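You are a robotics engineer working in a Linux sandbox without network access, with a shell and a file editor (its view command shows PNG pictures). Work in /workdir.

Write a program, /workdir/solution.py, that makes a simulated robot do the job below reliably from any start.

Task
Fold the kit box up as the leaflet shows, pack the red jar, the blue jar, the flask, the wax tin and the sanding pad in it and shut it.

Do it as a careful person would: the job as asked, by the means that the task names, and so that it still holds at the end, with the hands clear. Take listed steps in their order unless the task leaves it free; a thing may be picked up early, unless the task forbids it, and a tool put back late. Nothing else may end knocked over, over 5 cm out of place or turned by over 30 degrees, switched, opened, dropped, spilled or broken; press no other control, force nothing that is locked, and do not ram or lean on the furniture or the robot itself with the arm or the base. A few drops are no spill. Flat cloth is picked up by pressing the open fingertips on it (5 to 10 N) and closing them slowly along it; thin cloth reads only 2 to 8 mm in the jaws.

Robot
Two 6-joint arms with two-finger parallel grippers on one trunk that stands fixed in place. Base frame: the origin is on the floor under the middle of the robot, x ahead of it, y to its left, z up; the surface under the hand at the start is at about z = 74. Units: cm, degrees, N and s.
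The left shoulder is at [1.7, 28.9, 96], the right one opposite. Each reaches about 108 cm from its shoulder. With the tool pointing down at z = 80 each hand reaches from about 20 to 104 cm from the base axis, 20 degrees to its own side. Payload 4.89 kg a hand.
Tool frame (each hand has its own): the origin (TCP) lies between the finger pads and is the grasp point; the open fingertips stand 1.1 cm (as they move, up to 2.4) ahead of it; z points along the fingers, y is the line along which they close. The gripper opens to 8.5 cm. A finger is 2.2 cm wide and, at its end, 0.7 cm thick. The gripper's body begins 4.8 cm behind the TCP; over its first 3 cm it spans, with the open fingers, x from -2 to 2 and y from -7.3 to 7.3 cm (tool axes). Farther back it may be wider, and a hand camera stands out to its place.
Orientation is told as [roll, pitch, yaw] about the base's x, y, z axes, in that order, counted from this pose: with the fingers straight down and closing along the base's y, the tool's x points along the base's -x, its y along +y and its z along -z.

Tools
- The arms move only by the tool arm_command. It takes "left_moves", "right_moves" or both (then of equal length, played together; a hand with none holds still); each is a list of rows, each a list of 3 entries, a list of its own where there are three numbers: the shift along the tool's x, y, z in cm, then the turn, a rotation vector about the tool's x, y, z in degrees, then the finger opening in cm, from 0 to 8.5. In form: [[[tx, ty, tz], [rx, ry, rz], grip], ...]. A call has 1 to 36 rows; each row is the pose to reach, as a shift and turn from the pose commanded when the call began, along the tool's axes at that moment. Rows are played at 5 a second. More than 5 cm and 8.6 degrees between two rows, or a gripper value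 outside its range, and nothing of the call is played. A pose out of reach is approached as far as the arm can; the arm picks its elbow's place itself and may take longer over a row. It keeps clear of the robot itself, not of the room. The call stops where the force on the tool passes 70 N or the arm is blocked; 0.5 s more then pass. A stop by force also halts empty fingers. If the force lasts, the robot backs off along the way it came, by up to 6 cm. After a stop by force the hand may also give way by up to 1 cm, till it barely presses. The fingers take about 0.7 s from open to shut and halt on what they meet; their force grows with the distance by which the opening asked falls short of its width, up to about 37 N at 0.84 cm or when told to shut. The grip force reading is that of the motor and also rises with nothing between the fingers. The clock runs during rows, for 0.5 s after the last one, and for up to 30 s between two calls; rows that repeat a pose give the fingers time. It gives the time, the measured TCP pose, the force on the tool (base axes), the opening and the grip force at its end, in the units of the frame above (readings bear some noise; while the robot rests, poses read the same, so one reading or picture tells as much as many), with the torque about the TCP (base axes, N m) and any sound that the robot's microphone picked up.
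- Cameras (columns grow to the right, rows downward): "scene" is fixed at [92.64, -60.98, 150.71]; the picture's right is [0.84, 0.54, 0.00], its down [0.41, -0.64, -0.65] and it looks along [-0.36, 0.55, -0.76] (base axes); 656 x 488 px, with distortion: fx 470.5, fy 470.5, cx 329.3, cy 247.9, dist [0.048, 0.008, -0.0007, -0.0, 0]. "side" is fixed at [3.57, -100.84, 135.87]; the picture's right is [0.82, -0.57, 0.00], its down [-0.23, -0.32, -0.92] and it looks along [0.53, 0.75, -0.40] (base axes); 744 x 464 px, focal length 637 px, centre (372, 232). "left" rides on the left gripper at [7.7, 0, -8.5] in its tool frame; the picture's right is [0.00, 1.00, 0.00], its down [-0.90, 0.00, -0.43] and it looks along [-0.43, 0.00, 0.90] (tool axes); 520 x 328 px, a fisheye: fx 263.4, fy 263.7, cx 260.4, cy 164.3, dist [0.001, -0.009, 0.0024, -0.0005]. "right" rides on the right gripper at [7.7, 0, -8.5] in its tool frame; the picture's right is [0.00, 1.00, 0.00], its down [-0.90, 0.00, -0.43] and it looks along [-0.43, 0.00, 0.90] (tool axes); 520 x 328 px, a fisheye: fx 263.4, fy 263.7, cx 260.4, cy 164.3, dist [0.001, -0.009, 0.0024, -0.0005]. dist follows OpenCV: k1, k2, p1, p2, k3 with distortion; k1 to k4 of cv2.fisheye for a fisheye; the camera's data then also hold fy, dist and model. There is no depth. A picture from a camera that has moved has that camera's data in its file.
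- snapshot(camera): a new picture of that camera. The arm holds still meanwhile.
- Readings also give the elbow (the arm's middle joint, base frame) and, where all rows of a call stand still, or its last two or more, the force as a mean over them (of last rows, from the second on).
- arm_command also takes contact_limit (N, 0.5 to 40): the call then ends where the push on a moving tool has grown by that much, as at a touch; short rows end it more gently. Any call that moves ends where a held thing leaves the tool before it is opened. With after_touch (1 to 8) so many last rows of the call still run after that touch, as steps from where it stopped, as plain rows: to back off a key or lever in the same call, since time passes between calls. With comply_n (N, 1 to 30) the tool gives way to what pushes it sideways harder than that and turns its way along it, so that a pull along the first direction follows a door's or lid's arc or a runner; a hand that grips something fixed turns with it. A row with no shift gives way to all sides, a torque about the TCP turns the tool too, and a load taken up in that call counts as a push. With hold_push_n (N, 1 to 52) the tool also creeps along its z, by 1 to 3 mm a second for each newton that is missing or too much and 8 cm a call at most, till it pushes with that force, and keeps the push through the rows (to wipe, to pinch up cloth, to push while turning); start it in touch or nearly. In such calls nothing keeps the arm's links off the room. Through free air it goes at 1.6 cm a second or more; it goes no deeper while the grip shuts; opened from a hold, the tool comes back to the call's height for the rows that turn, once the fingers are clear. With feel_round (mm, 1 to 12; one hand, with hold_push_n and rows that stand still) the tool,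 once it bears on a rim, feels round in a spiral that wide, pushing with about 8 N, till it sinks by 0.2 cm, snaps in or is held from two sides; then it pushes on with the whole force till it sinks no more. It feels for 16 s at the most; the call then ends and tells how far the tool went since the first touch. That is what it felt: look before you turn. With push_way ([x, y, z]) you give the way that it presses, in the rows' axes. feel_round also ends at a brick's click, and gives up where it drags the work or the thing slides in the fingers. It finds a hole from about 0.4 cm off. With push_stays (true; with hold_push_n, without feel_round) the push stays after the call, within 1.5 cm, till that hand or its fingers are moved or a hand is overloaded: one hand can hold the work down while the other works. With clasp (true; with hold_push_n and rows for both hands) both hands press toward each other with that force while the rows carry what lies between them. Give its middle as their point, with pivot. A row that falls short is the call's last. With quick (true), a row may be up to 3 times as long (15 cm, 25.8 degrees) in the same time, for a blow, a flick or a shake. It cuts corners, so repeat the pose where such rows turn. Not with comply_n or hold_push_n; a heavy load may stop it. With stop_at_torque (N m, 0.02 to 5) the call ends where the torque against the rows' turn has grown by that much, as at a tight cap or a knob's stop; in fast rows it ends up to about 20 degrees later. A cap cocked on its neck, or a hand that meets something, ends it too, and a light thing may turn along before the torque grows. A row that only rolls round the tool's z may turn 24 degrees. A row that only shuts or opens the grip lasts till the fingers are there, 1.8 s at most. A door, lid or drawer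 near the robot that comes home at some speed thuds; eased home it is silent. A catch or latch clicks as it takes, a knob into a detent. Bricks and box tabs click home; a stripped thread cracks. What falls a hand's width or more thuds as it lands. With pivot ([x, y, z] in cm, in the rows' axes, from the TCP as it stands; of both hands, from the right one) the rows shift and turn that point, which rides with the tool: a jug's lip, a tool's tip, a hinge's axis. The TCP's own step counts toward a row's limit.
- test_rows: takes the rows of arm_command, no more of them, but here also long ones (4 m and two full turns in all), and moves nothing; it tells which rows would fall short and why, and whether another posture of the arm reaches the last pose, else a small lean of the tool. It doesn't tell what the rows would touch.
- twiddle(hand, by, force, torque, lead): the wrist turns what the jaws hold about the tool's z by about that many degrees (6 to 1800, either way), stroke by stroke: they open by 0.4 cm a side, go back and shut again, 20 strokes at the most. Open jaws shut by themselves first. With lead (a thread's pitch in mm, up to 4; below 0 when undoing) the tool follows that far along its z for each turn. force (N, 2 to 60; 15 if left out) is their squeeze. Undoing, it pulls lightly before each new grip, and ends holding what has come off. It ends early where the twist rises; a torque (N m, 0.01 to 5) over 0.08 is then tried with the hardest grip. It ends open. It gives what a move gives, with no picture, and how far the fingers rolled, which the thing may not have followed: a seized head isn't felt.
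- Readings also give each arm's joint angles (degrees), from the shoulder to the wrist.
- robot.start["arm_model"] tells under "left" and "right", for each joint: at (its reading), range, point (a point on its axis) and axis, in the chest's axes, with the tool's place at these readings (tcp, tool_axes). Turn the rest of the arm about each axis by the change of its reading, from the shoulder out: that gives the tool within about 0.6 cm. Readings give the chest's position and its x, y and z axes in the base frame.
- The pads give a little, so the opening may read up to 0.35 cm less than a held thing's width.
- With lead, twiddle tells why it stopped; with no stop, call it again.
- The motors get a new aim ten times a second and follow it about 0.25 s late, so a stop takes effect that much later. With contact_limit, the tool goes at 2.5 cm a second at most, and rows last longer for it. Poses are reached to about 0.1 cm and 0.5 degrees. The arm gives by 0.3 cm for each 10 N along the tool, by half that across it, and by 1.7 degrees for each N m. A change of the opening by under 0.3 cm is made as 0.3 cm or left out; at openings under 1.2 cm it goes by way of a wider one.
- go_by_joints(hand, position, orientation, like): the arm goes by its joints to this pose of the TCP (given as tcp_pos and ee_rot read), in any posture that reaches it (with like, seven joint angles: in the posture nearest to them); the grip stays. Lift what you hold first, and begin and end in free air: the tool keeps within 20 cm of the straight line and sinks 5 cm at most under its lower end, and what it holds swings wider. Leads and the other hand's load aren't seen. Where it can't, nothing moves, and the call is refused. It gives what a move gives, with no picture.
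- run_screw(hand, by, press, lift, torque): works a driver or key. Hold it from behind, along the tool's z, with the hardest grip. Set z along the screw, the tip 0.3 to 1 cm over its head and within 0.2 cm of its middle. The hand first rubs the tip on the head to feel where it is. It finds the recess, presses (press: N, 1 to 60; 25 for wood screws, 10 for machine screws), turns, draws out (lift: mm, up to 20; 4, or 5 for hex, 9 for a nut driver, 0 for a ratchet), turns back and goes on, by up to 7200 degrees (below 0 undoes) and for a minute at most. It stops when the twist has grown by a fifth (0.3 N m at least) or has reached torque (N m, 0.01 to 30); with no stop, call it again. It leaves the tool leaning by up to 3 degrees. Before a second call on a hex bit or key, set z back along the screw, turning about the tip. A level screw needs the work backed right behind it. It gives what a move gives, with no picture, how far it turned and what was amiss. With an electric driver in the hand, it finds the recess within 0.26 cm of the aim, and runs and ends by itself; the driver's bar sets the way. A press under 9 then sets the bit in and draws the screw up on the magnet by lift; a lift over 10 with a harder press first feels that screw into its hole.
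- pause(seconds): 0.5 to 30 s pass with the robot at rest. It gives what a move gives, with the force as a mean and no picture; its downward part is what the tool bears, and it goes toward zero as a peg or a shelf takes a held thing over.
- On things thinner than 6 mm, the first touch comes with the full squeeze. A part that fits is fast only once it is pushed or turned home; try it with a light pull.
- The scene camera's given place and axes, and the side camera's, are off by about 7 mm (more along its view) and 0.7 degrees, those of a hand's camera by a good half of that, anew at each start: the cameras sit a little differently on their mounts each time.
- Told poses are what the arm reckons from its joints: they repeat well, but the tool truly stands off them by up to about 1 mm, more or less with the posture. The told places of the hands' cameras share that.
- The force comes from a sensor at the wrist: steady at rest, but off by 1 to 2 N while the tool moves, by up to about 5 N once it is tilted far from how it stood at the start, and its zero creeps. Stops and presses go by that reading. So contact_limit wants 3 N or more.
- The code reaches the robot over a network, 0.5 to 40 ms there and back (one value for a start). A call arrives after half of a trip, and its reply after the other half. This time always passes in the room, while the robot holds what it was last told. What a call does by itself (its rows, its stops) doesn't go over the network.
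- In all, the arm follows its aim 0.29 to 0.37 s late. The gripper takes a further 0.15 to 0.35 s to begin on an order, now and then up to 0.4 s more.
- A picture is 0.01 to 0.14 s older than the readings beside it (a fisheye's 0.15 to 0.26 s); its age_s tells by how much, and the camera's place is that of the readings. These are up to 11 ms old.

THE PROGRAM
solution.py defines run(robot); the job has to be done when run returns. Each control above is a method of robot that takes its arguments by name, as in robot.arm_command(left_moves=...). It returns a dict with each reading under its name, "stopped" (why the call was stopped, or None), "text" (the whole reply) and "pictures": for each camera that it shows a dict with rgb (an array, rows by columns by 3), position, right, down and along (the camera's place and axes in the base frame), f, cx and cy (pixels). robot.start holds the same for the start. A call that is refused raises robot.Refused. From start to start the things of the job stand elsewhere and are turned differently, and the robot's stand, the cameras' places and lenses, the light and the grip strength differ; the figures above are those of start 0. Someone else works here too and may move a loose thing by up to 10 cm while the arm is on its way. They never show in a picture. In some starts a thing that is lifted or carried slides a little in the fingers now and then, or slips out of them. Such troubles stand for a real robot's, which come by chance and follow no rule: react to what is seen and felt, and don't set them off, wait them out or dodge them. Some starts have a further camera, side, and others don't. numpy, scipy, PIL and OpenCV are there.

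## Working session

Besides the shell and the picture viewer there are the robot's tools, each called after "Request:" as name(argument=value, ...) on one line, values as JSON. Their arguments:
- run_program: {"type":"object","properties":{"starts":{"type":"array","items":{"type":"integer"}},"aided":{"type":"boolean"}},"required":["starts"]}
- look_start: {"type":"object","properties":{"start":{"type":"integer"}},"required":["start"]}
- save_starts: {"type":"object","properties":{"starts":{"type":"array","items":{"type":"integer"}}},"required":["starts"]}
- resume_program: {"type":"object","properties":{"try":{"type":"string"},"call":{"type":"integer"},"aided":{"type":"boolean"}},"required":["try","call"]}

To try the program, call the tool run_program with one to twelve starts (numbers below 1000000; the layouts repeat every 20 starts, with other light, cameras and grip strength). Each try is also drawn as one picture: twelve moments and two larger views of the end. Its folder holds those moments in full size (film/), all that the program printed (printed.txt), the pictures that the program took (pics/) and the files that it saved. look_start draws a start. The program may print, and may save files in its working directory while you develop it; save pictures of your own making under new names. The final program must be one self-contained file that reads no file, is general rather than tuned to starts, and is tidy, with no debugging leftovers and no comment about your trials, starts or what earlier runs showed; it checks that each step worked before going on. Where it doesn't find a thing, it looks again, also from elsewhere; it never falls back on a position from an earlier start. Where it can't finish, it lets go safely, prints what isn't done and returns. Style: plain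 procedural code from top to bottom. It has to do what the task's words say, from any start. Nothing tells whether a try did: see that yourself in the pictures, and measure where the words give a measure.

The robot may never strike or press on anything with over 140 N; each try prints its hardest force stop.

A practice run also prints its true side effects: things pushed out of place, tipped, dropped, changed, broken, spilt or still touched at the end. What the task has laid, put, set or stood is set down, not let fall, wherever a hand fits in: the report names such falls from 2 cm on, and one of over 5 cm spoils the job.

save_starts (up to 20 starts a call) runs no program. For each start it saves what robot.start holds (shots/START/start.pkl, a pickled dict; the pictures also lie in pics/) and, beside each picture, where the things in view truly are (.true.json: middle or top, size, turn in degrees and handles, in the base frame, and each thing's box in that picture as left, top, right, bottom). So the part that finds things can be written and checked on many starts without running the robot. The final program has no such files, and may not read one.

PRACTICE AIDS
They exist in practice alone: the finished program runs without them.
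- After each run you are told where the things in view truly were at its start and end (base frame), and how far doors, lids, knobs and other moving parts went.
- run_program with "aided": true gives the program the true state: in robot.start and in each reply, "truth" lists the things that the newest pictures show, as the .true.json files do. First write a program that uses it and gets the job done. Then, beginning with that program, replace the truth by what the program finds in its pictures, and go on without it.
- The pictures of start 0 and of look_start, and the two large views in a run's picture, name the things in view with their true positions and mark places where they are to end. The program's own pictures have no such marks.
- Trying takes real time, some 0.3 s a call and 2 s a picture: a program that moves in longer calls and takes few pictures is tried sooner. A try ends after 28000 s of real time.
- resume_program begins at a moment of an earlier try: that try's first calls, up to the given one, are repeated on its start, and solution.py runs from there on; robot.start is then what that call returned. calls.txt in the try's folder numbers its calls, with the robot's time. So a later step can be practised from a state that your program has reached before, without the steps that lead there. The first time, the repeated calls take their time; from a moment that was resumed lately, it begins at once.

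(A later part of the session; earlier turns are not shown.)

```bash
cd /workdir; cat dev/a_core.py; cat dev/dbg.py; cat dev/b_fold.py; cat dev/cam.py; cat mk.sh
```

```text
import cv2
import numpy as np
from scipy.spatial.transform import Rotation

DOWN = np.diag([-1.0, 1.0, -1.0])
X, Y, Z = np.eye(3)
S = {}


class Trouble(Exception):
    pass


def turn(axis, degrees):
    return Rotation.from_rotvec(np.radians(degrees) * np.asarray(axis, float)).as_matrix()


def unit(v):
    return np.asarray(v, float) / np.linalg.norm(v)


def sin(a):
    return np.sin(np.radians(a))


def cos(a):
    return np.cos(np.radians(a))


def real(hand):
    return hand if S['flip'][1] > 0 else {'left': 'right', 'right': 'left'}[hand]


def reading(hand, name):
    return S['reply'][real(hand) + '_' + name]


def force(hand):
    return np.array(reading(hand, 'ft_force')) * S['flip']


def measured(hand):
    R = Rotation.from_euler('xyz', reading(hand, 'ee_rot'), degrees=True).as_matrix() @ DOWN
    return np.array(reading(hand, 'tcp_pos')) * S['flip'], R * np.outer(S['flip'], S['flip'])


def split(hand, R):
    axis = np.cross(Z, -R[:, 2])
    lean = np.arctan2(np.linalg.norm(axis), -R[2, 2])
    swing = axis / max(np.linalg.norm(axis), 1e-9) * lean
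    flat = Rotation.from_rotvec(-swing).as_matrix() @ R @ DOWN
    low = -140 if hand == 'right' else -220
    return swing, (np.degrees(np.arctan2(flat[1, 0], flat[0, 0])) - low) % 360 + low


def between(hand, a, b, t):
    (sa, ya), (sb, yb) = split(hand, a[1]), split(hand, b[1])
    R = Rotation.from_rotvec(sa + (sb - sa) * t).as_matrix() @ turn(Z, ya + (yb - ya) * t) @ DOWN
    return a[0] + (b[0] - a[0]) * t, R, a[2] + (b[2] - a[2]) * t


def row_count(hand, a, b, cm, deg):
    (sa, ya), (sb, yb) = split(hand, a[1]), split(hand, b[1])
    return max(np.linalg.norm(b[0] - a[0]) / cm, (np.degrees(np.linalg.norm(sb - sa)) + abs(yb - ya)) / deg)


def move(paths, cm=4.5, deg=8.3, push=None, **options):
    paths = {h: (w if isinstance(w, list) else [w]) for h, w in paths.items()}
    at = {h: S[h] for h in paths}
    rows = {h: [] for h in paths}
    for i in range(max(len(w) for w in paths.values())):
        goal = {h: w[min(i, len(w) - 1)] for h, w in paths.items()}
        n = max(1, int(np.ceil(max(row_count(h, at[h], goal[h], cm, deg) for h in paths) - 1e-6)))
        for h in paths:
            rows[h] += [between(h, at[h], goal[h], (j + 1) / n) for j in range(n)]
        at = goal
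    check_rows(rows)
    flip = S['flip']
    for first in range(0, len(rows[h]), 36):
        call = dict(options)
        for h in paths:
            p, R, _ = S[h]
            call[real(h) + '_moves'] = [
                [(R.T @ (q - p) * flip).tolist(),
                 (np.degrees(Rotation.from_matrix(R.T @ Q).as_rotvec()) * flip * flip[1]).tolist(),
                 float(np.clip(g, 0, 8.5))] for q, Q, g in rows[h][first:first + 36]]
            if push is not None:
                call['push_way'] = (R.T @ push * flip).tolist()
        S['reply'] = S['robot'].arm_command(**call)
        stopped = S['reply']['stopped']
        for h in paths:
            S[h] = rows[h][first:first + 36][-1]
            p, R = measured(h)
            astray = np.linalg.norm(p - S[h][0]) > 0.13 or np.linalg.norm(R - S[h][1]) > 0.025
            free = np.linalg.norm(force(h)) < 3
            if stopped or 'hold_push_n' in options or (free and astray):
                S[h] = p - (0 if free else 0.03) * force(h), R, S[h][2]
        log_move(paths, rows)
        if stopped:
            break
    return stopped


def tip_length(gap):
    return float(np.interp(gap, [0, 2, 3, 4, 5, 6, 7, 8.5], [2.4, 2.38, 2.32, 2.22, 2.07, 1.87, 1.62, 1.1]))


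def tip(point, R, gap=0.0):
    return np.asarray(point, float) - R[:, 2] * tip_length(gap), R, gap


def tip_of(hand):
    p, R = measured(hand)
    return p + R[:, 2] * tip_length(reading(hand, 'finger_gap'))


def shifted(pose, by):
    return pose[0] + by, pose[1], pose[2]


def posture(yaw, lean=0.0, toward=Y):
    return turn(np.cross(Z, toward), lean) @ turn(Z, yaw) @ DOWN


def box_axes():
    return turn(Z, S['box'][2])


def in_room(point):
    return np.array([S['box'][0], S['box'][1], S['table']]) + np.asarray(point, float) @ box_axes().T


def in_box(point):
    return (np.asarray(point, float) - in_room([0, 0, 0])) @ box_axes()


def at_box(point, R, gap=0.0):
    return tip(in_room(point), box_axes() @ R, gap)


def rest(seconds):
    S['reply'] = S['robot'].pause(seconds=seconds)


def begin(robot, flip=1.0):
    S.update(robot=robot, reply=robot.start, flip=np.array([1.0, flip, 1.0]), table=74.0)
    for hand in ('left', 'right'):
        S[hand] = (*measured(hand), float(np.clip(reading(hand, 'finger_gap'), 0, 8.5)))


import pickle
np.set_printoptions(precision=2, suppress=True, linewidth=200)
ANG = {}
VERB = [0]
def short(n): return n.replace('kit box ', '').replace('left ', 'L').replace('right ', 'R').replace('front ear', 'fe').replace('back ear', 'be').replace('lid wing', 'w').replace(' wall', '').replace('wall ', '').replace('lid flap', 'flap')
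def things(): return {short(t['name']): t for t in S['reply'].get('truth', [])}
def log_move(paths, rows):
    for n, t in things().items():
        if 'now' in t: ANG[n] = t['now']
    for h in paths:
        err = measured(h)[0]-rows[h][-1][0]
        if VERB[0] or S['reply']['stopped'] or (np.linalg.norm(err) > 0.4 and np.linalg.norm(force(h)) < 3):
            print(f"   t{S['reply']['time']:.0f} {h[0]} tip", in_box(tip_of(h)) if 'box' in S else tip_of(h), 'err', err, 'F', force(h), 'g', reading(h, 'finger_gap'), (S['reply']['stopped'] or '')[:70])
    for l in S['reply']['text'].split('\n'):
        if not l.startswith(('left', 'right', 'chest', 'time', 'stopped', 'stops so')): print('   >', l[:200])
def state(tag=''):
    log_move({}, {})
    T = things(); b = T.get('kit box')
    print(f"t{S['reply']['time']:.0f}", tag, b and (b['centre'], b['yaw'], b['tilt']), ' '.join(f"{n}={t['now']:.0f}" for n, t in sorted(T.items()) if 'now' in t and abs(t['now']) > 1.5))
def true_box():
    T = things(); b = T['kit box']; f = S['flip']
    c = np.array(b['centre'])*f
    yaw = b['yaw'] if f[1] > 0 else 180-b['yaw']
    ax = [t['axis'] for n, t in T.items() if n in ('back', 'lid', 'flap')]+[-np.array(t['axis']) for n, t in T.items() if n in ('front', 'top', 'inner')]
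    if ax:
        a = np.mean(ax, 0); y = np.degrees(np.arctan2(a[1], a[0])); y = y if f[1] > 0 else 180-y
        y = yaw+(y-yaw+180) % 360-180
        yaw = np.clip(y, yaw-0.5, yaw+0.5)
    return np.array([c[0], c[1], (yaw+180) % 360-180])
def shot(cam, name=None):
    r = S['robot'].snapshot(camera=cam)
    if name: pickle.dump((r['pictures'][cam], r.get('truth')), open(name+'.pkl', 'wb'))
def _boxes(gap):
    g = gap/2; L = tip_length(gap); out = []
    for s in (-1, 1):
        out += [((0, s*(g+0.45), L-1.9), (1.1, 0.5, 1.9)), ((0, s*(0.7*g+2.3), -3), (1.4, 1.5, 1.2))]
    out += [((0, 0, -6.3), (1.9, 5.8+0.35*g, 1.7)), ((0, 0, -13.5), (3.3, 3.3, 5.5)), ((7.65, 0, -9.35), (1.65, 2.2, 1.9)), ((-4.1, 0, -9.7), (1.1, 2, 2.3)), ((0, 0, -24.5), (4.5, 4.5, 5.5))]
    return np.array([o[0] for o in out], float), np.array([o[1] for o in out], float)
_G = np.array([[i, j, k] for i in (-1, -.5, 0, .5, 1) for j in (-1, -.5, 0, .5, 1) for k in (-1, -.5, 0, .5, 1) if max(abs(i), abs(j), abs(k)) == 1])
def hand_gap(a, b):
    best = 99
    if np.linalg.norm(a[0]-b[0]) > 45: return best
    for u, v in ((a, b), (b, a)):
        c, h = _boxes(u[2]); P = (c[:, None]+h[:, None]*_G).reshape(-1, 3)@u[1].T+u[0]
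        c, h = _boxes(v[2]); Q = (P-v[0])@v[1]
        d = np.abs(Q[:, None]-c)-h
        best = min(best, (np.linalg.norm(np.maximum(d, 0), axis=2)+np.minimum(d.max(2), 0)).min())
    return best
def check_rows(rows):
    n = len(next(iter(rows.values())))
    still = {h: (*measured(h), S[h][2]) for h in ('left', 'right')}
    d = [hand_gap(*[rows[h][i] if h in rows else still[h] for h in ('left', 'right')]) for i in range(0, n)]
    if min(d) < 1.0: print(f"   !! hands {min(d):.1f} apart at t{S['reply']['time']:.0f} row {np.argmin(d)}/{n}")
    if min(d) < -0.8: raise Trouble('hands would collide')
def expect(name, lo, hi=999):
    if not lo <= ANG[name] <= hi: raise Trouble(f'{name} is {ANG[name]}')


HALF = 0.15


def lower(hand, pose, height=6.0):
    """Go above a pose, then down to it, feeling for anything in the way."""
    move({hand: shifted(pose, Z * height)})
    if move({hand: pose}, cm=1.0, contact_limit=12):
        move({hand: shifted(pose, Z * height)})
        return False
    return True


def hold(hand, point, R, newtons=45):
    if not lower(hand, at_box(np.add(point, [0, 0, 1.3]), R), 7.0):
        raise Trouble('the way down to the card is blocked')
    move({hand: [S[hand]] * 7}, hold_push_n=newtons, push=-Z, push_stays=True)
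    if force(hand)[2] < 0.5 * newtons:
        raise Trouble('the box could not be held down')


def raise_hand(hand, height=10):
    move({hand: shifted(S[hand], Z * max(0.0, S['table'] + height - tip_of(hand)[2]))})


def edge_point(length, angle, preload=0.0, overlap=1.25):
    out, up = np.array([cos(angle), sin(angle)]), np.array([sin(angle), -cos(angle)])
    if angle > 90:
        return (length - overlap) * out + HALF * up + [0, HALF]
    inward = np.interp(angle, [20, 50, 80], [preload, 0.7 * preload, 0])
    below = np.interp(angle, [0, 50, 85], [0.1, 0.1, overlap])
    return length * out + HALF * up + [-inward, HALF - below]


def catch_edge(hand, pose, way, length, newtons):
    """Set the finger on the table beside a flat panel and push on its edge; gives the edge's reach and the preload."""
    if not lower(hand, pose(length + 0.9, 0.6), 2.5):
        raise Trouble('no room')
    move({hand: pose(length + 0.8, -0.1)}, cm=0.5)
    zero = force(hand) @ way
    reach = length - newtons / 23
    for attempt in range(5):
        move({hand: pose(reach, -0.1)}, cm=0.5)
        push = zero - force(hand) @ way
        state(f'  catch {reach:.2f} push {push:.1f} {force(hand)}')
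        if push > 0.8 * newtons:
            return reach + push / 23, push / 23
        reach -= (newtons - push) / 20
    raise Trouble('the edge of a panel was not felt')


def pad_poses(hinge, out, yaw, gap, lean=6):
    R = posture(yaw, lean, out)
    outward = R[:, 1] * np.sign(R[:, 1] @ out)
    return lambda reach, height: at_box(hinge + out * reach + Z * height - outward * gap / 2, R, gap)


def fold_flat(hand, hinge, out, length, yaw, final, newtons=15, seconds=5, gap=5.0, curl=0.0, overlap=1.25, back=None):
    pose = pad_poses(hinge, out, yaw, gap)
    move({hand: pose(length + 0.9, 9)})
    edge, preload = catch_edge(hand, pose, box_axes() @ -out, length, newtons)
    pose = pad_poses(hinge + out * (edge - length), out, yaw, gap)
    arc = np.linspace(0, final, int(final * length / 30) + 1)[1:]
    arc = [pose(*edge_point(length - curl * min(a / 25, 1), a, preload, overlap)) for a in arc]
    move({hand: arc})
    rest(seconds)
    state(f'over {final} F {force(hand)}')
    back = [pose(*edge_point(length, a, 0, overlap) + [0.3, 0.2]) for a in np.linspace(final, back or 0.52 * final, 8)[1:]]
    move({hand: back + [shifted(back[-1], Z * 4)]})
    state('  set')


def finger_reach(direction, R):
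    d = np.abs(direction @ R)
    return max(1.1 * d[0] + 0.7 * d[1], 0.7 * d[0] + 1.2 * d[1])


def fold_ear(hand, sx, sy, R, final):
    hinge = np.array([9.7 * sx, 7.82 * sy, 2.0])
    out, inward = Y * sy, -X * sx

    def pose(angle, lift=0.0):
        face = out * sin(angle) - inward * cos(angle)
        along = out * cos(angle) + inward * sin(angle)
        return at_box(hinge + along * 3.9 + face * (HALF + finger_reach(face, R)) + Z * lift, R)

    move({hand: pose(-50, 7)})
    if not lower(hand, pose(-50), 4.5):
        raise Trouble('ear')
    move({hand: [pose(a) for a in np.linspace(-35, final, 17)]})
    rest(4)
    state(f'ear {sx} {sy} over {final} F {force(hand)}')
    move({hand: [pose(a) for a in np.linspace(final, 65, 6)[1:]] + [pose(65, 7)]})
    state('  set')


def tap_side(hand, sx, R):
    def pose(x, z):
        return at_box([sx * (x + finger_reach(X, R)), -3.5, z], R)

    move({hand: pose(12.2, 9)})
    lower(hand, pose(12.2, 3.5), 3)
    move({hand: [pose(9.4, 3.5)] * 8 + [pose(12.2, 3.5), pose(12.2, 9)]}, cm=1.0)
    state(f'tap {sx}')


def front_up(hand):
    hinge = np.array([0, -8.16, 0])
    pose = pad_poses(hinge, -Y, 0, 5.0)
    move({hand: pose(12.2, 9)})
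    edge, preload = catch_edge(hand, pose, box_axes() @ Y, 11.35, 11)
    pose = pad_poses(hinge - Y * (edge - 11.35), -Y, 0, 5.0)
    path = []
    for wall, top, inner in ((1, 3, 3), (2, 7, 7), (3, 14, 13), (3, 26, 13), (3, 38, 12)):
        bend = 5.52 * np.array([cos(wall), sin(wall)]) + 0.67 * np.array([cos(wall + top), sin(wall + top)])
        path.append(pose(*bend + edge_point(5.15, wall + top + inner, preload)))
    move({hand: path}, cm=0.5)
    rest(2)
    state(f'top broken F {force(hand)}')
    move({hand: [pose(10.3, 3.2), pose(12.5, 2.5)]}, cm=0.7)
    state('  set')
    pose = pad_poses(hinge, -Y, 0, 6.5, 40)
    move({hand: [pose(13, 2.0), pose(12.6, 0.62)]}, cm=1.0)
    state(f'spatula F {force(hand)}')
    move({hand: pose(7.2, 0.62)}, cm=0.7)
    state(f'under F {force(hand)}')
    for part in (np.linspace(10, 45, 8), np.linspace(50, 92, 8)):
        move({hand: [pose(*np.interp(a, [5, 25, 55, 92], [7.0, 6.2, 5.2, 4.8]) * np.array([cos(a), sin(a)]) + HALF) for a in part]})
        state(f'lift F {force(hand)}')
    rest(3)
    move({hand: [pose(3.5, 3.4), pose(9, 3.4), pose(14, 6)]}, cm=1.0)
    state('  set')


def roll_point(wall, angle, along):
    """Where a finger meets the inner wall, with the front wall and the roll at these angles."""
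    top = min(angle, 90)
    bend = np.array([0, 0.67 * sin(top), 5.52 + 0.67 * cos(top)])
    point = bend + along * np.array([0, sin(angle), cos(angle)]) + HALF * np.array([0, -cos(angle), sin(angle)])
    return turn(X, 90 - wall) @ point + [0, -8.16, HALF]


def roll_pose(wall, angle, along=3.0):
    lean = np.interp(angle, [70, 90, 180], [40, 25, 0])
    R = posture(0, lean, -Y)
    gap = (roll_point(90, max(angle, 70), along)[1] + 8.31) / cos(lean)
    return at_box(roll_point(wall, angle, along) - R[:, 1] * gap / 2, R, gap)


def roll_front(hand):
    move({hand: shifted(roll_pose(40, 10), box_axes() @ -Y * 4)})
    for wall, a in ((50, 20), (55, 45), (65, 65), (78, 70), (90, 70)):
        move({hand: roll_pose(wall, a)}, cm=0.6)
        state(f'fork {wall} {a} F {force(hand)}')
    shot('scene')
    for a in (80, 90, 105, 120, 135, 150, 165, 180):
        move({hand: roll_pose(90, a)}, cm=0.3, deg=2)
        state(f'roll {a} F {force("right")} gap {reading("right", "finger_gap")} {reading("right", "finger_force")}')
        if np.linalg.norm(force(hand)) > 40: raise Trouble('jam')
    shot('scene')
    move({'right': (*S['right'][:2], 0.0)})
    state(f'squeeze F {force("right")} gap {reading("right", "finger_gap")} {reading("right", "finger_force")}')
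    move({'right': (*S['right'][:2], 4.0)})
    state(f'open F {force("right")}')
    shot('scene')
import numpy as np, cv2
def project(pic, P):
    d = np.asarray(P, float)-pic['position']
    x, y, z = d@pic['right'], d@pic['down'], d@pic['along']
    k = pic.get('dist', np.zeros(5))
    if pic.get('model') == 'fisheye':
        r = np.maximum(np.hypot(x, y), 1e-9); t = np.arctan2(r, z); t2 = t*t
        s = t*(1+t2*(k[0]+t2*(k[1]+t2*(k[2]+t2*k[3]))))/r
        u, v = x*s, y*s
    else:
        z = np.maximum(z, 1e-3); a, b = x/z, y/z; r2 = a*a+b*b
        s = 1+r2*(k[0]+r2*(k[1]+r2*k[4]))
        u = a*s+2*k[2]*a*b+k[3]*(r2+2*a*a); v = b*s+k[2]*(r2+2*b*b)+2*k[3]*a*b
    return np.stack([pic['cx']+pic['f']*u, pic['cy']+pic.get('fy', pic['f'])*v], -1)
def plane(pic, o, ex, ey, ur, vr, res):
    u, v = np.meshgrid(np.arange(*ur, res), np.arange(*vr, res))
    P = np.array(o, float)+u[..., None]*np.array(ex, float)+v[..., None]*np.array(ey, float)
    m = project(pic, P).astype(np.float32)
    return cv2.remap(np.ascontiguousarray(pic['rgb'][..., ::-1]), m[..., 0], m[..., 1], cv2.INTER_CUBIC)
def grid(im, ur, vr, res, step=2):
    im = im.copy(); ov = im.copy()
    for a in range(int(np.ceil(ur[0]/step))*step, int(ur[1])+1, step):
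        x = int(round((a-ur[0])/res)); cv2.line(ov, (x, 0), (x, im.shape[0]), (0, 200, 255), 1); cv2.putText(im, str(a), (x+2, 12), 0, 0.45, (0, 255, 255), 1); cv2.putText(ov, str(a), (x+2, 12), 0, 0.45, (0, 255, 255), 1)
    for a in range(int(np.ceil(vr[0]/step))*step, int(vr[1])+1, step):
        y = int(round((a-vr[0])/res)); cv2.line(ov, (0, y), (im.shape[1], y), (0, 200, 255), 1); cv2.putText(im, str(a), (2, y-2), 0, 0.45, (0, 255, 255), 1); cv2.putText(ov, str(a), (2, y-2), 0, 0.45, (0, 255, 255), 1)
    return cv2.addWeighted(im, 0.6, ov, 0.4, 0)
#!/bin/bash
cd /workdir; cat dev/a_core.py dev/dbg.py dev/b_fold.py "$@" > solution.py; python3 -m py_compile solution.py
```

```bash
cd /workdir; for e in e6 e8 e11 e12 e13 e14 e15 e16 e17; do echo "#### $e"; cat dev/$e.py; done; ls dev
```

```text
#### e6


def run(robot):
    begin(robot)
    S['box'] = true_box()
    state('start')
    move({'left': at_box([-10, 14, 14], posture(-90), 5), 'right': at_box([0, -8, 14], posture(0, 28, -Y))})
    hold('right', [0, -3, 0], posture(0, 28, -Y), 50)
    for sx in (-1, 1):
        S['box'] = true_box()
        fold_flat('left', X * 9.65 * sx + Y * 3.5, X * sx, 5.55, -90, 160)
        expect('Lside' if sx < 0 else 'Rside', 70)
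        move({'left': at_box([sx * 10, 9, 10], posture(-90), 5)})
        if sx < 0: move({'left': at_box([10, 9, 10], posture(-90), 5)})
    for sx in (1, -1):
        S['box'] = true_box()
        fold_ear('left', sx, 1, posture(-90), 155)
    state('back ears')
    move({'right': shifted(S['right'], Z * 10)})
    move({'right': at_box([0, -16, 12], posture(0)), 'left': at_box([0, 12, 10], posture(0, 28, Y))})
    S['box'] = true_box()
    move({'left': at_box([0, 4.0, 9], posture(0, 28, Y))})
    hold('left', [0, 4.0, 0], posture(0, 28, Y))
    for sx in (1, -1):
        S['box'] = true_box()
        fold_ear('right', sx, -1, posture(0), 152)
    state('front ears')
    S['box'] = true_box()
    fold_flat('right', -Y * 8.16, -Y, 11.35, 0, 92, newtons=8, seconds=3, curl=0.3, overlap=1.8, back=35)
    expect('front', 15)
    S['box'] = true_box()
    roll_front('right')
#### e8


def run(robot):
    begin(robot)
    S['box'] = true_box()
    front_up('right')
    expect('front', 35)
    S['box'] = true_box()
    roll_front('right')
#### e11


def run(robot):
    begin(robot)
    S['box'] = true_box()
    state('start')
    move({'left': shifted(S['left'], Z * 10)})
    move({'left': at_box([0, 34, 10], posture(0), 5), 'right': at_box([0, 0, 12], posture(90, 15, -Y))})
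    S['box'] = true_box()
    hold('right', [0, 15.5, 0], posture(90, 15, -Y), 45)
    S['box'] = true_box()
    fold_flat('left', Y * 28.96, Y, 4.6, 0, 168, gap=4.0)
    expect('flap', 60)
    move({'left': at_box([0, 28, 10], posture(-90), 5)})
    for sx in (-1, 1):
        S['box'] = true_box()
        move({'left': at_box([sx * 10, 28, 10], posture(-90), 5)})
        fold_flat('left', X * 9.22 * sx + Y * 23, X * sx, 4.25, -90, 168)
        expect('Lw' if sx < 0 else 'Rw', 60)
        move({'left': at_box([sx * 10, 28, 10], posture(-90), 5)})
#### e12


def lid_pose(wall, lid, along, lean):
    bend = np.array([0, 8.16 + 5.49 * cos(wall), HALF + 5.49 * sin(wall)])
    a = wall + lid
    face = np.array([0, sin(a), -cos(a)])
    R = posture(0, lean, Y)
    side = abs(face @ R[:, 1])
    return at_box(bend + along * np.array([0, cos(a), sin(a)]) + face * (HALF + 0.9 * side), R)


def run(robot):
    begin(robot)
    S['box'] = true_box()
    state('start')
    def pose(a, gap):
        R = posture(0, 5 + 0.8 * a, -Y)
        return at_box(np.array([0, 8.16 + 21.0 * cos(a), HALF + 21.0 * sin(a)]) - 1.3 * R[:, 2], R, gap)
    move({'left': [pose(a, 0) for a in np.linspace(0, 42, 12)[1:]]})
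    state(f'lift {force("left")} {reading("left", "finger_gap")} {reading("left", "moment")}')
    rest(3)
    move({'left': [pose(a, 0) for a in np.linspace(42, 16, 6)[1:]]})
    state(f'back {force("left")}')
    move({'left': (*S['left'][:2], 6)})
    state('open')
    move({'left': shifted(S['left'], Z * 8)})
    state('clear')
    R = posture(0, 50, Y)
    move({'left': [at_box([0, 34, 13], posture(0, 20, Y)), at_box([0, 34, 3], R), at_box([0, 28, 1.5], R)]})
    state('behind')
    for part in ((12, 20, 30, 40), (50, 60, 70, 80, 91)):
        move({'left': [lid_pose(a, 0, 13.3, 50) for a in part]}, cm=1.5)
        state(f'push {a if 0 else part[-1]} {force("left")}')
    rest(4)
    move({'left': [lid_pose(a, 0, 13.3, 50) for a in (80, 70, 60, 50, 40, 30)]}, cm=1.5)
    state('set')
    move({'right': shifted(S['right'], Z * 12)})
    hold('right', [0, -8.3, 5.6], posture(0, 25, -Y), 25)
    state('front held')
    move({'left': [lid_pose(a, 0, 12, 50) for a in (40, 50, 60, 70, 80, 90)]}, cm=1.5)
    for a in (15, 30, 45, 55, 62, 68, 74, 80, 85, 90):
        move({'left': lid_pose(90, a, 11, 50 - a / 3)}, cm=1.0)
        state(f'close {a} {force("left")}')
        if np.linalg.norm(force('left')) > 25: break
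    rest(4)
    state(f'held {force("left")}')
    move({'left': shifted(S['left'], Z * 8)}, cm=1)
    state('released')
    shot('scene')
#### e13


def lid_pose(wall, lid, along, lean):
    bend = np.array([0, 8.16 + 5.49 * cos(wall), HALF + 5.49 * sin(wall)])
    a = wall + lid
    face = np.array([0, sin(a), -cos(a)])
    R = posture(0, lean, Y)
    side = abs(face @ R[:, 1])
    return at_box(bend + along * np.array([0, cos(a), sin(a)]) + face * (HALF + 0.9 * side), R)


def run(robot):
    begin(robot)
    S['box'] = true_box()
    state('start')
    move({'left': at_box([0, 28, 10], posture(-90), 5)})
    for sx in (-1, 1):
        S['box'] = true_box()
        move({'left': at_box([sx * 10, 28, 10], posture(-90), 5)})
        fold_flat('left', X * 9.22 * sx + Y * 23, X * sx, 4.25, -90, 168, seconds=4)
        move({'left': at_box([sx * 10, 28, 10], posture(-90), 5)})
    S['box'] = true_box()
    fold_flat('left', Y * 28.96, Y, 4.6, 0, 110, gap=4.0, seconds=1)
    expect('flap', 40)
    move({'right': shifted(S['right'], Z * 10)})
    move({'left': at_box([0, 33, 8], posture(0, 25, Y), 4), 'right': at_box([0, 2.5, 10], posture(0, 25, -Y))})
    S['box'] = true_box()
    hold('right', [0, 2.5, 0], posture(0, 25, -Y), 30)
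    S['box'] = true_box()
    def pose(a, gap, out=1.6):
        R = posture(0, min(a - 25, 25), -Y)
        return at_box(np.array([0, 8.16 + 21.0 * cos(a), HALF + 21.0 * sin(a)]) - out * R[:, 2], R, gap)
    move({'left': [pose(0, 3.5, 7), pose(0, 3.5)]}, cm=1.5)
    move({'left': pose(0, 0)})
    state(f'pinch {force("left")} {reading("left", "finger_gap")}')
    move({'left': [pose(a, 0) for a in np.linspace(0, 55, 14)[1:]]})
    state(f'lift {force("left")}')
    rest(2)
    move({'left': [pose(a, 0) for a in np.linspace(55, 20, 6)[1:]]})
    move({'left': [pose(20, 5), pose(20, 5, 7)]})
    state('clear')
    R = posture(0, 50, Y)
    move({'left': [at_box([0, 36, 15], posture(0, 20, Y)), at_box([0, 35, 4], R), at_box([0, 28, 2.5], R)]})
    move({'left': [lid_pose(a, 0, 13.3, 50) for a in (15, 30, 40, 50, 60, 70, 80, 93)]}, cm=1.5)
    rest(4)
    state('up')
    move({'left': [lid_pose(a, 0, 13.3, 50) for a in (80, 70, 60, 50, 40, 30)]}, cm=1.5)
    state('set')
    move({'right': shifted(S['right'], Z * 12)})
    move({'right': at_box([0, -12, 14], posture(0, 25, -Y))})
    state('free')
    print(ANG)
#### e14


def lid_pose(wall, lid, along, lean):
    bend = np.array([0, 8.16 + 5.49 * cos(wall), HALF + 5.49 * sin(wall)])
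    a = wall + lid
    face = np.array([0, sin(a), -cos(a)])
    R = posture(0, lean, Y)
    side = abs(face @ R[:, 1])
    return at_box(bend + along * np.array([0, cos(a), sin(a)]) + face * (HALF + 0.9 * side), R)


def cup(lid, rear, front):
    """Jaws over the lid's front fold; rear and front are (along the lid, above it) places of the fingertips."""
    u, n = np.array([0, -sin(lid), cos(lid)]), np.array([0, cos(lid), sin(lid)])
    a, b = (np.array([0, 8.16, 5.64]) + s * u + h * n for s, h in (rear, front))
    R = posture(0, np.degrees(np.arctan2(b[2] - a[2], a[1] - b[1])), Y)
    return at_box((a + b) / 2 + X * 3.0, R, min(8.5, np.linalg.norm(b - a)))


def on_flap(flap, r):
    return 15.31 + r * cos(flap) + HALF * sin(flap), -r * sin(flap) + HALF * cos(flap)


def run(robot):
    begin(robot)
    S['box'] = true_box()
    state('start')
    R = posture(0, 60, -Y)
    lower('right', at_box(np.array([-3, -7.95, 6.4]) - R[:, 1] * 1.5, R, 3.0), 4)
    move({'right': [S['right']] * 7}, hold_push_n=18, push=-Z, push_stays=True)
    print(force('right'), in_box(tip_of('right')) + R[:, 1] * 1.5, reading('right', 'finger_gap'))
    S['box'] = true_box()
    state('front held')
    off = box_axes() @ X * 3.0
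    move({'left': [shifted(lid_pose(a, 0, 12, 50), off) for a in (30, 40, 50, 60, 70, 80, 90)]}, cm=2)
    move({'left': [shifted(lid_pose(90, a, 12, 50), off) for a in (10, 20, 30, 40)]}, cm=2)
    state(f'close {force("left")}')
    steps = [(42, (11.3, 0.2), (19.7, 0.2)), (44, (11.2, 0.2), (19.3, -2.2)), (46, (11.6, 0.2), (18.7, -4.5)),
             (48, (11.5, 0.2), on_flap(62, 5.0)), (50, (11.3, 0.2), on_flap(72, 5.0)), (52, (11, 0.2), on_flap(84, 4.9)), (55, (10.5, 0.2), on_flap(96, 4.6)),
             (62, (10, 0.2), on_flap(104, 4.0)), (68, (10, 0.2), on_flap(107, 3.5)), (72, (10, 0.2), on_flap(107, 3.2)), (76, (10, 0.2), on_flap(104, 2.9)),
             (79, (10, 0.2), (15.9, -1.8)), (82, (10, 0.2), (16.2, 0.8)), (87, (10, 0.2), (16.2, 1.0)), (93, (10, 0.2), (16.2, 1.0))]
    for s in steps:
        move({'left': cup(*s)}, cm=1.0)
        state(f'cup {s[0]} {force("left")} {force("right")}')
        if np.linalg.norm(force('left')) > 30: break
    rest(3)
    move({'left': shifted(S['left'], Z * 8)}, cm=1)
    state('released')
    move({'right': shifted(S['right'], Z * 8 - Y * 8)}, cm=1)
    rest(20)
    state('rested')
    print(ANG)
#### e15


def lid_point(wall, lid, along):
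    a = wall + lid
    bend = np.array([0, 8.16 + 5.49 * cos(wall), HALF + 5.49 * sin(wall)])
    return bend + along * np.array([0, cos(a), sin(a)]) + HALF * np.array([0, sin(a), -cos(a)])


def lid_push(wall, lid, along, lean, gap=7.0):
    """The front finger of the open hand bears on the lid."""
    R = posture(0, lean, Y)
    thick = 0.7 if wall + lid + lean < 180 else 0.0
    return at_box(lid_point(wall, lid, along) + R[:, 1] * (gap / 2 + thick), R, gap)


def lid_cup(lid, along, low, clear=0.0):
    a, b = lid_point(90, lid, along), np.array([0, 8.31 + clear, low])
    R = posture(0, np.degrees(np.arctan2(a[2] - b[2], b[1] - a[1])), Y)
    return at_box((a + b) / 2, R, np.linalg.norm(b - a))


def run(robot):
    begin(robot)
    S['box'] = true_box()
    state('front held')
    move({'left': [lid_push(25, 0, 17, 50), lid_push(30, 0, 13, 50)]})
    move({'left': [lid_push(a, 0, s, 50) for a, s in ((40, 13), (50, 13), (60, 12.5), (70, 12), (80, 10), (90, 8))]}, cm=2)
    state(f'up {force("left")}')
    move({'left': [lid_push(90, a, s, 50) for a, s in ((10, 7), (20, 6.3), (30, 6), (40, 5.6))]}, cm=1)
    state(f'close {force("left")}')
    for a, clear in ((50, 0.4), (57, 0.1), (62, 0.0)):
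        move({'left': lid_cup(a, 5.4, 3.6, clear)}, cm=0.7)
        state(f'cup {a} {force("left")}')
    move({'right': shifted(S['right'], box_axes() @ [0, -4, 2.5])})
    R = posture(90, 10, -Y)
    def horn(y, z): return at_box([0, y - 1.1, z], R)
    move({'right': [at_box([0, -16, 9], posture(0, 30, -Y)), horn(-14, 9.5), horn(-10.6, 9.5)]})
    state(f'near {force("right")}')
    for y, z in ((-9.6, 9.1), (-8.6, 8.2), (-7.8, 7.2), (-7.15, 6.3)):
        move({'right': horn(y, z)}, cm=0.5)
        state(f'horn {y} {force("right")} {force("left")}')
    move({'right': [S['right']] * 5}, hold_push_n=10, push=-Z, push_stays=True)
    for a in (68, 73, 78, 83):
        move({'left': lid_cup(a, 5.8, 3.4)}, cm=0.7)
        state(f'cup {a} {force("left")} {force("right")}')
        if np.linalg.norm(force('left')) > 30: raise Trouble('jam')
    move({'right': shifted(S['right'], box_axes() @ [0, -5, 5])})
    for a in (88, 93):
        move({'left': lid_cup(a, 6.5, 3.2)}, cm=0.7)
        state(f'cup {a} {force("left")}')
    rest(3)
    move({'left': shifted(S['left'], box_axes() @ [0, 3, 8])}, cm=1)
    state('released')
    rest(25)
    state('rested')
    print(ANG)
#### e16


def run(robot):
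    begin(robot)
    S['box'] = true_box()
    state('start')
    move({'left': at_box([0, 24, 14], posture(-90), 0), 'right': at_box([0, -3, 14], posture(90, 15, -Y))})
    S['box'] = true_box()
    hold('right', [0, 0, 0], posture(90, 15, -Y), 50)
    for name, R, gap in (('closed', posture(-90), 0), ('open', posture(-90), 6), ('leanx', posture(-90, 15, Y), 0), ('leany', posture(-90, 15, X), 0)):
        move({'left': at_box([-3, 22, 1.3], R, gap)})
        zero = force('left')
        move({'left': [S['left']] * 5}, hold_push_n=10, push=-Z)
        b0 = true_box()
        move({'left': shifted(S['left'], box_axes() @ X * 3)}, cm=0.3, hold_push_n=10, push=-Z)
        F = force('left') - zero
        print(name, F, 'mu', round(np.hypot(F[0], F[1]) / F[2], 2), true_box() - b0)
        move({'left': shifted(S['left'], Z * 4)})
    move({'right': shifted(S['right'], Z * 5)})
    S['box'] = true_box()
    move({'right': at_box([0, 0, 1.3], posture(90))})
    zero = force('right')
    move({'right': [S['right']] * 5}, hold_push_n=15, push=-Z)
    b0 = true_box()
    move({'right': shifted(S['right'], box_axes() @ -X * 2)}, cm=0.2, hold_push_n=15, push=-Z)
    F = force('right') - zero
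    print('drag', F, 'mu', round(np.hypot(F[0], F[1]) / F[2], 2), true_box() - b0)
    move({'right': shifted(S['right'], Z * 5), 'left': at_box([-10, 28, 10], posture(-90), 5)})
    S['box'] = true_box()
    hold('right', [0, 15.5, 0], posture(90, 15, -Y), 45)
    S['box'] = true_box()
    fold_flat('left', -X * 9.22 + Y * 23, -X, 4.25, -90, 168, seconds=4)
#### e17


def run(robot):
    begin(robot)
    S['box'] = np.zeros(3)
    seen = dict(things())
    move({h: at_box([58, s * 23, 38], posture(0, 12, X)) for h, s in (('left', 1), ('right', -1))})
    for h in ('left', 'right'):
        shot(h, 'survey1_' + h); seen.update({k: v for k, v in things().items() if 0})
    move({h: at_box([66, s * 26, 38], posture(-90 * s, 12, -Y * s)) for h, s in (('left', 1), ('right', -1))})
    for h in ('left', 'right'):
        shot(h, 'survey2_' + h)
    shot('scene', 'survey2_scene')
    seen.update(things())
    for n in ('red jar', 'blue jar', 'flask', 'wax tin', 'sanding pad'):
        if n not in seen: continue
        c = np.array(seen[n]['centre'])
        h = 'left' if c[1] > 0 else 'right'
        R = posture(0, 20 if c[0] > 76 else 0, -X)
        move({h: [at_box([min(c[0], 80), c[1], 25], R, 8.5), at_box(np.array([c[0], c[1], 1]) - 11 * R[:, 2], R, 8.5)]})
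        shot(h, 'item_' + n.replace(' ', '_'))
        move({h: at_box([min(c[0], 70), c[1], 25], R, 8.5)})
a_core.py
b_fold.py
cam.py
dbg.py
e1.py
e10.py
e11.py
e12.py
e13.py
e14.py
e15.py
e16.py
e17.py
e2.py
e3.py
e4.py
e5.py
e6.py
e7.py
e8.py
e9.py
lib0.py
```

View /workdir/start0/pics/000_scene.png

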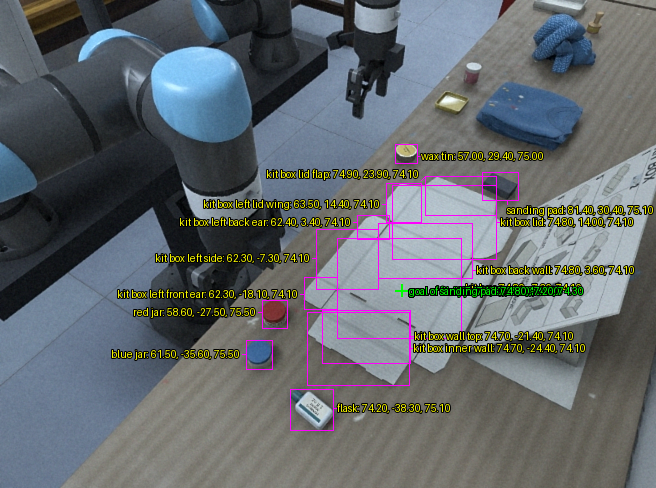

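```bash
cd /workdir; cat > /tmp/m.py <<'E'
import pickle, numpy as np, cv2, sys
def L(s,n): return pickle.load(open(f'runs/036_start{s}/{n}.pkl','rb'))
for nm,ss in (('a',(0,5,7)),('b',(9,11,13)),('c',(17,19))):
    rows=[]
    for s in ss:
        rows.append(np.hstack([L(s,n)[0]['rgb'][...,::-1] for n in ('survey1_left','survey1_right','survey2_left','survey2_right')]))
    cv2.imwrite(f'/tmp/sv_{nm}.png',np.vstack(rows))
E
python3 /tmp/m.py
```

```text
(no output)
```

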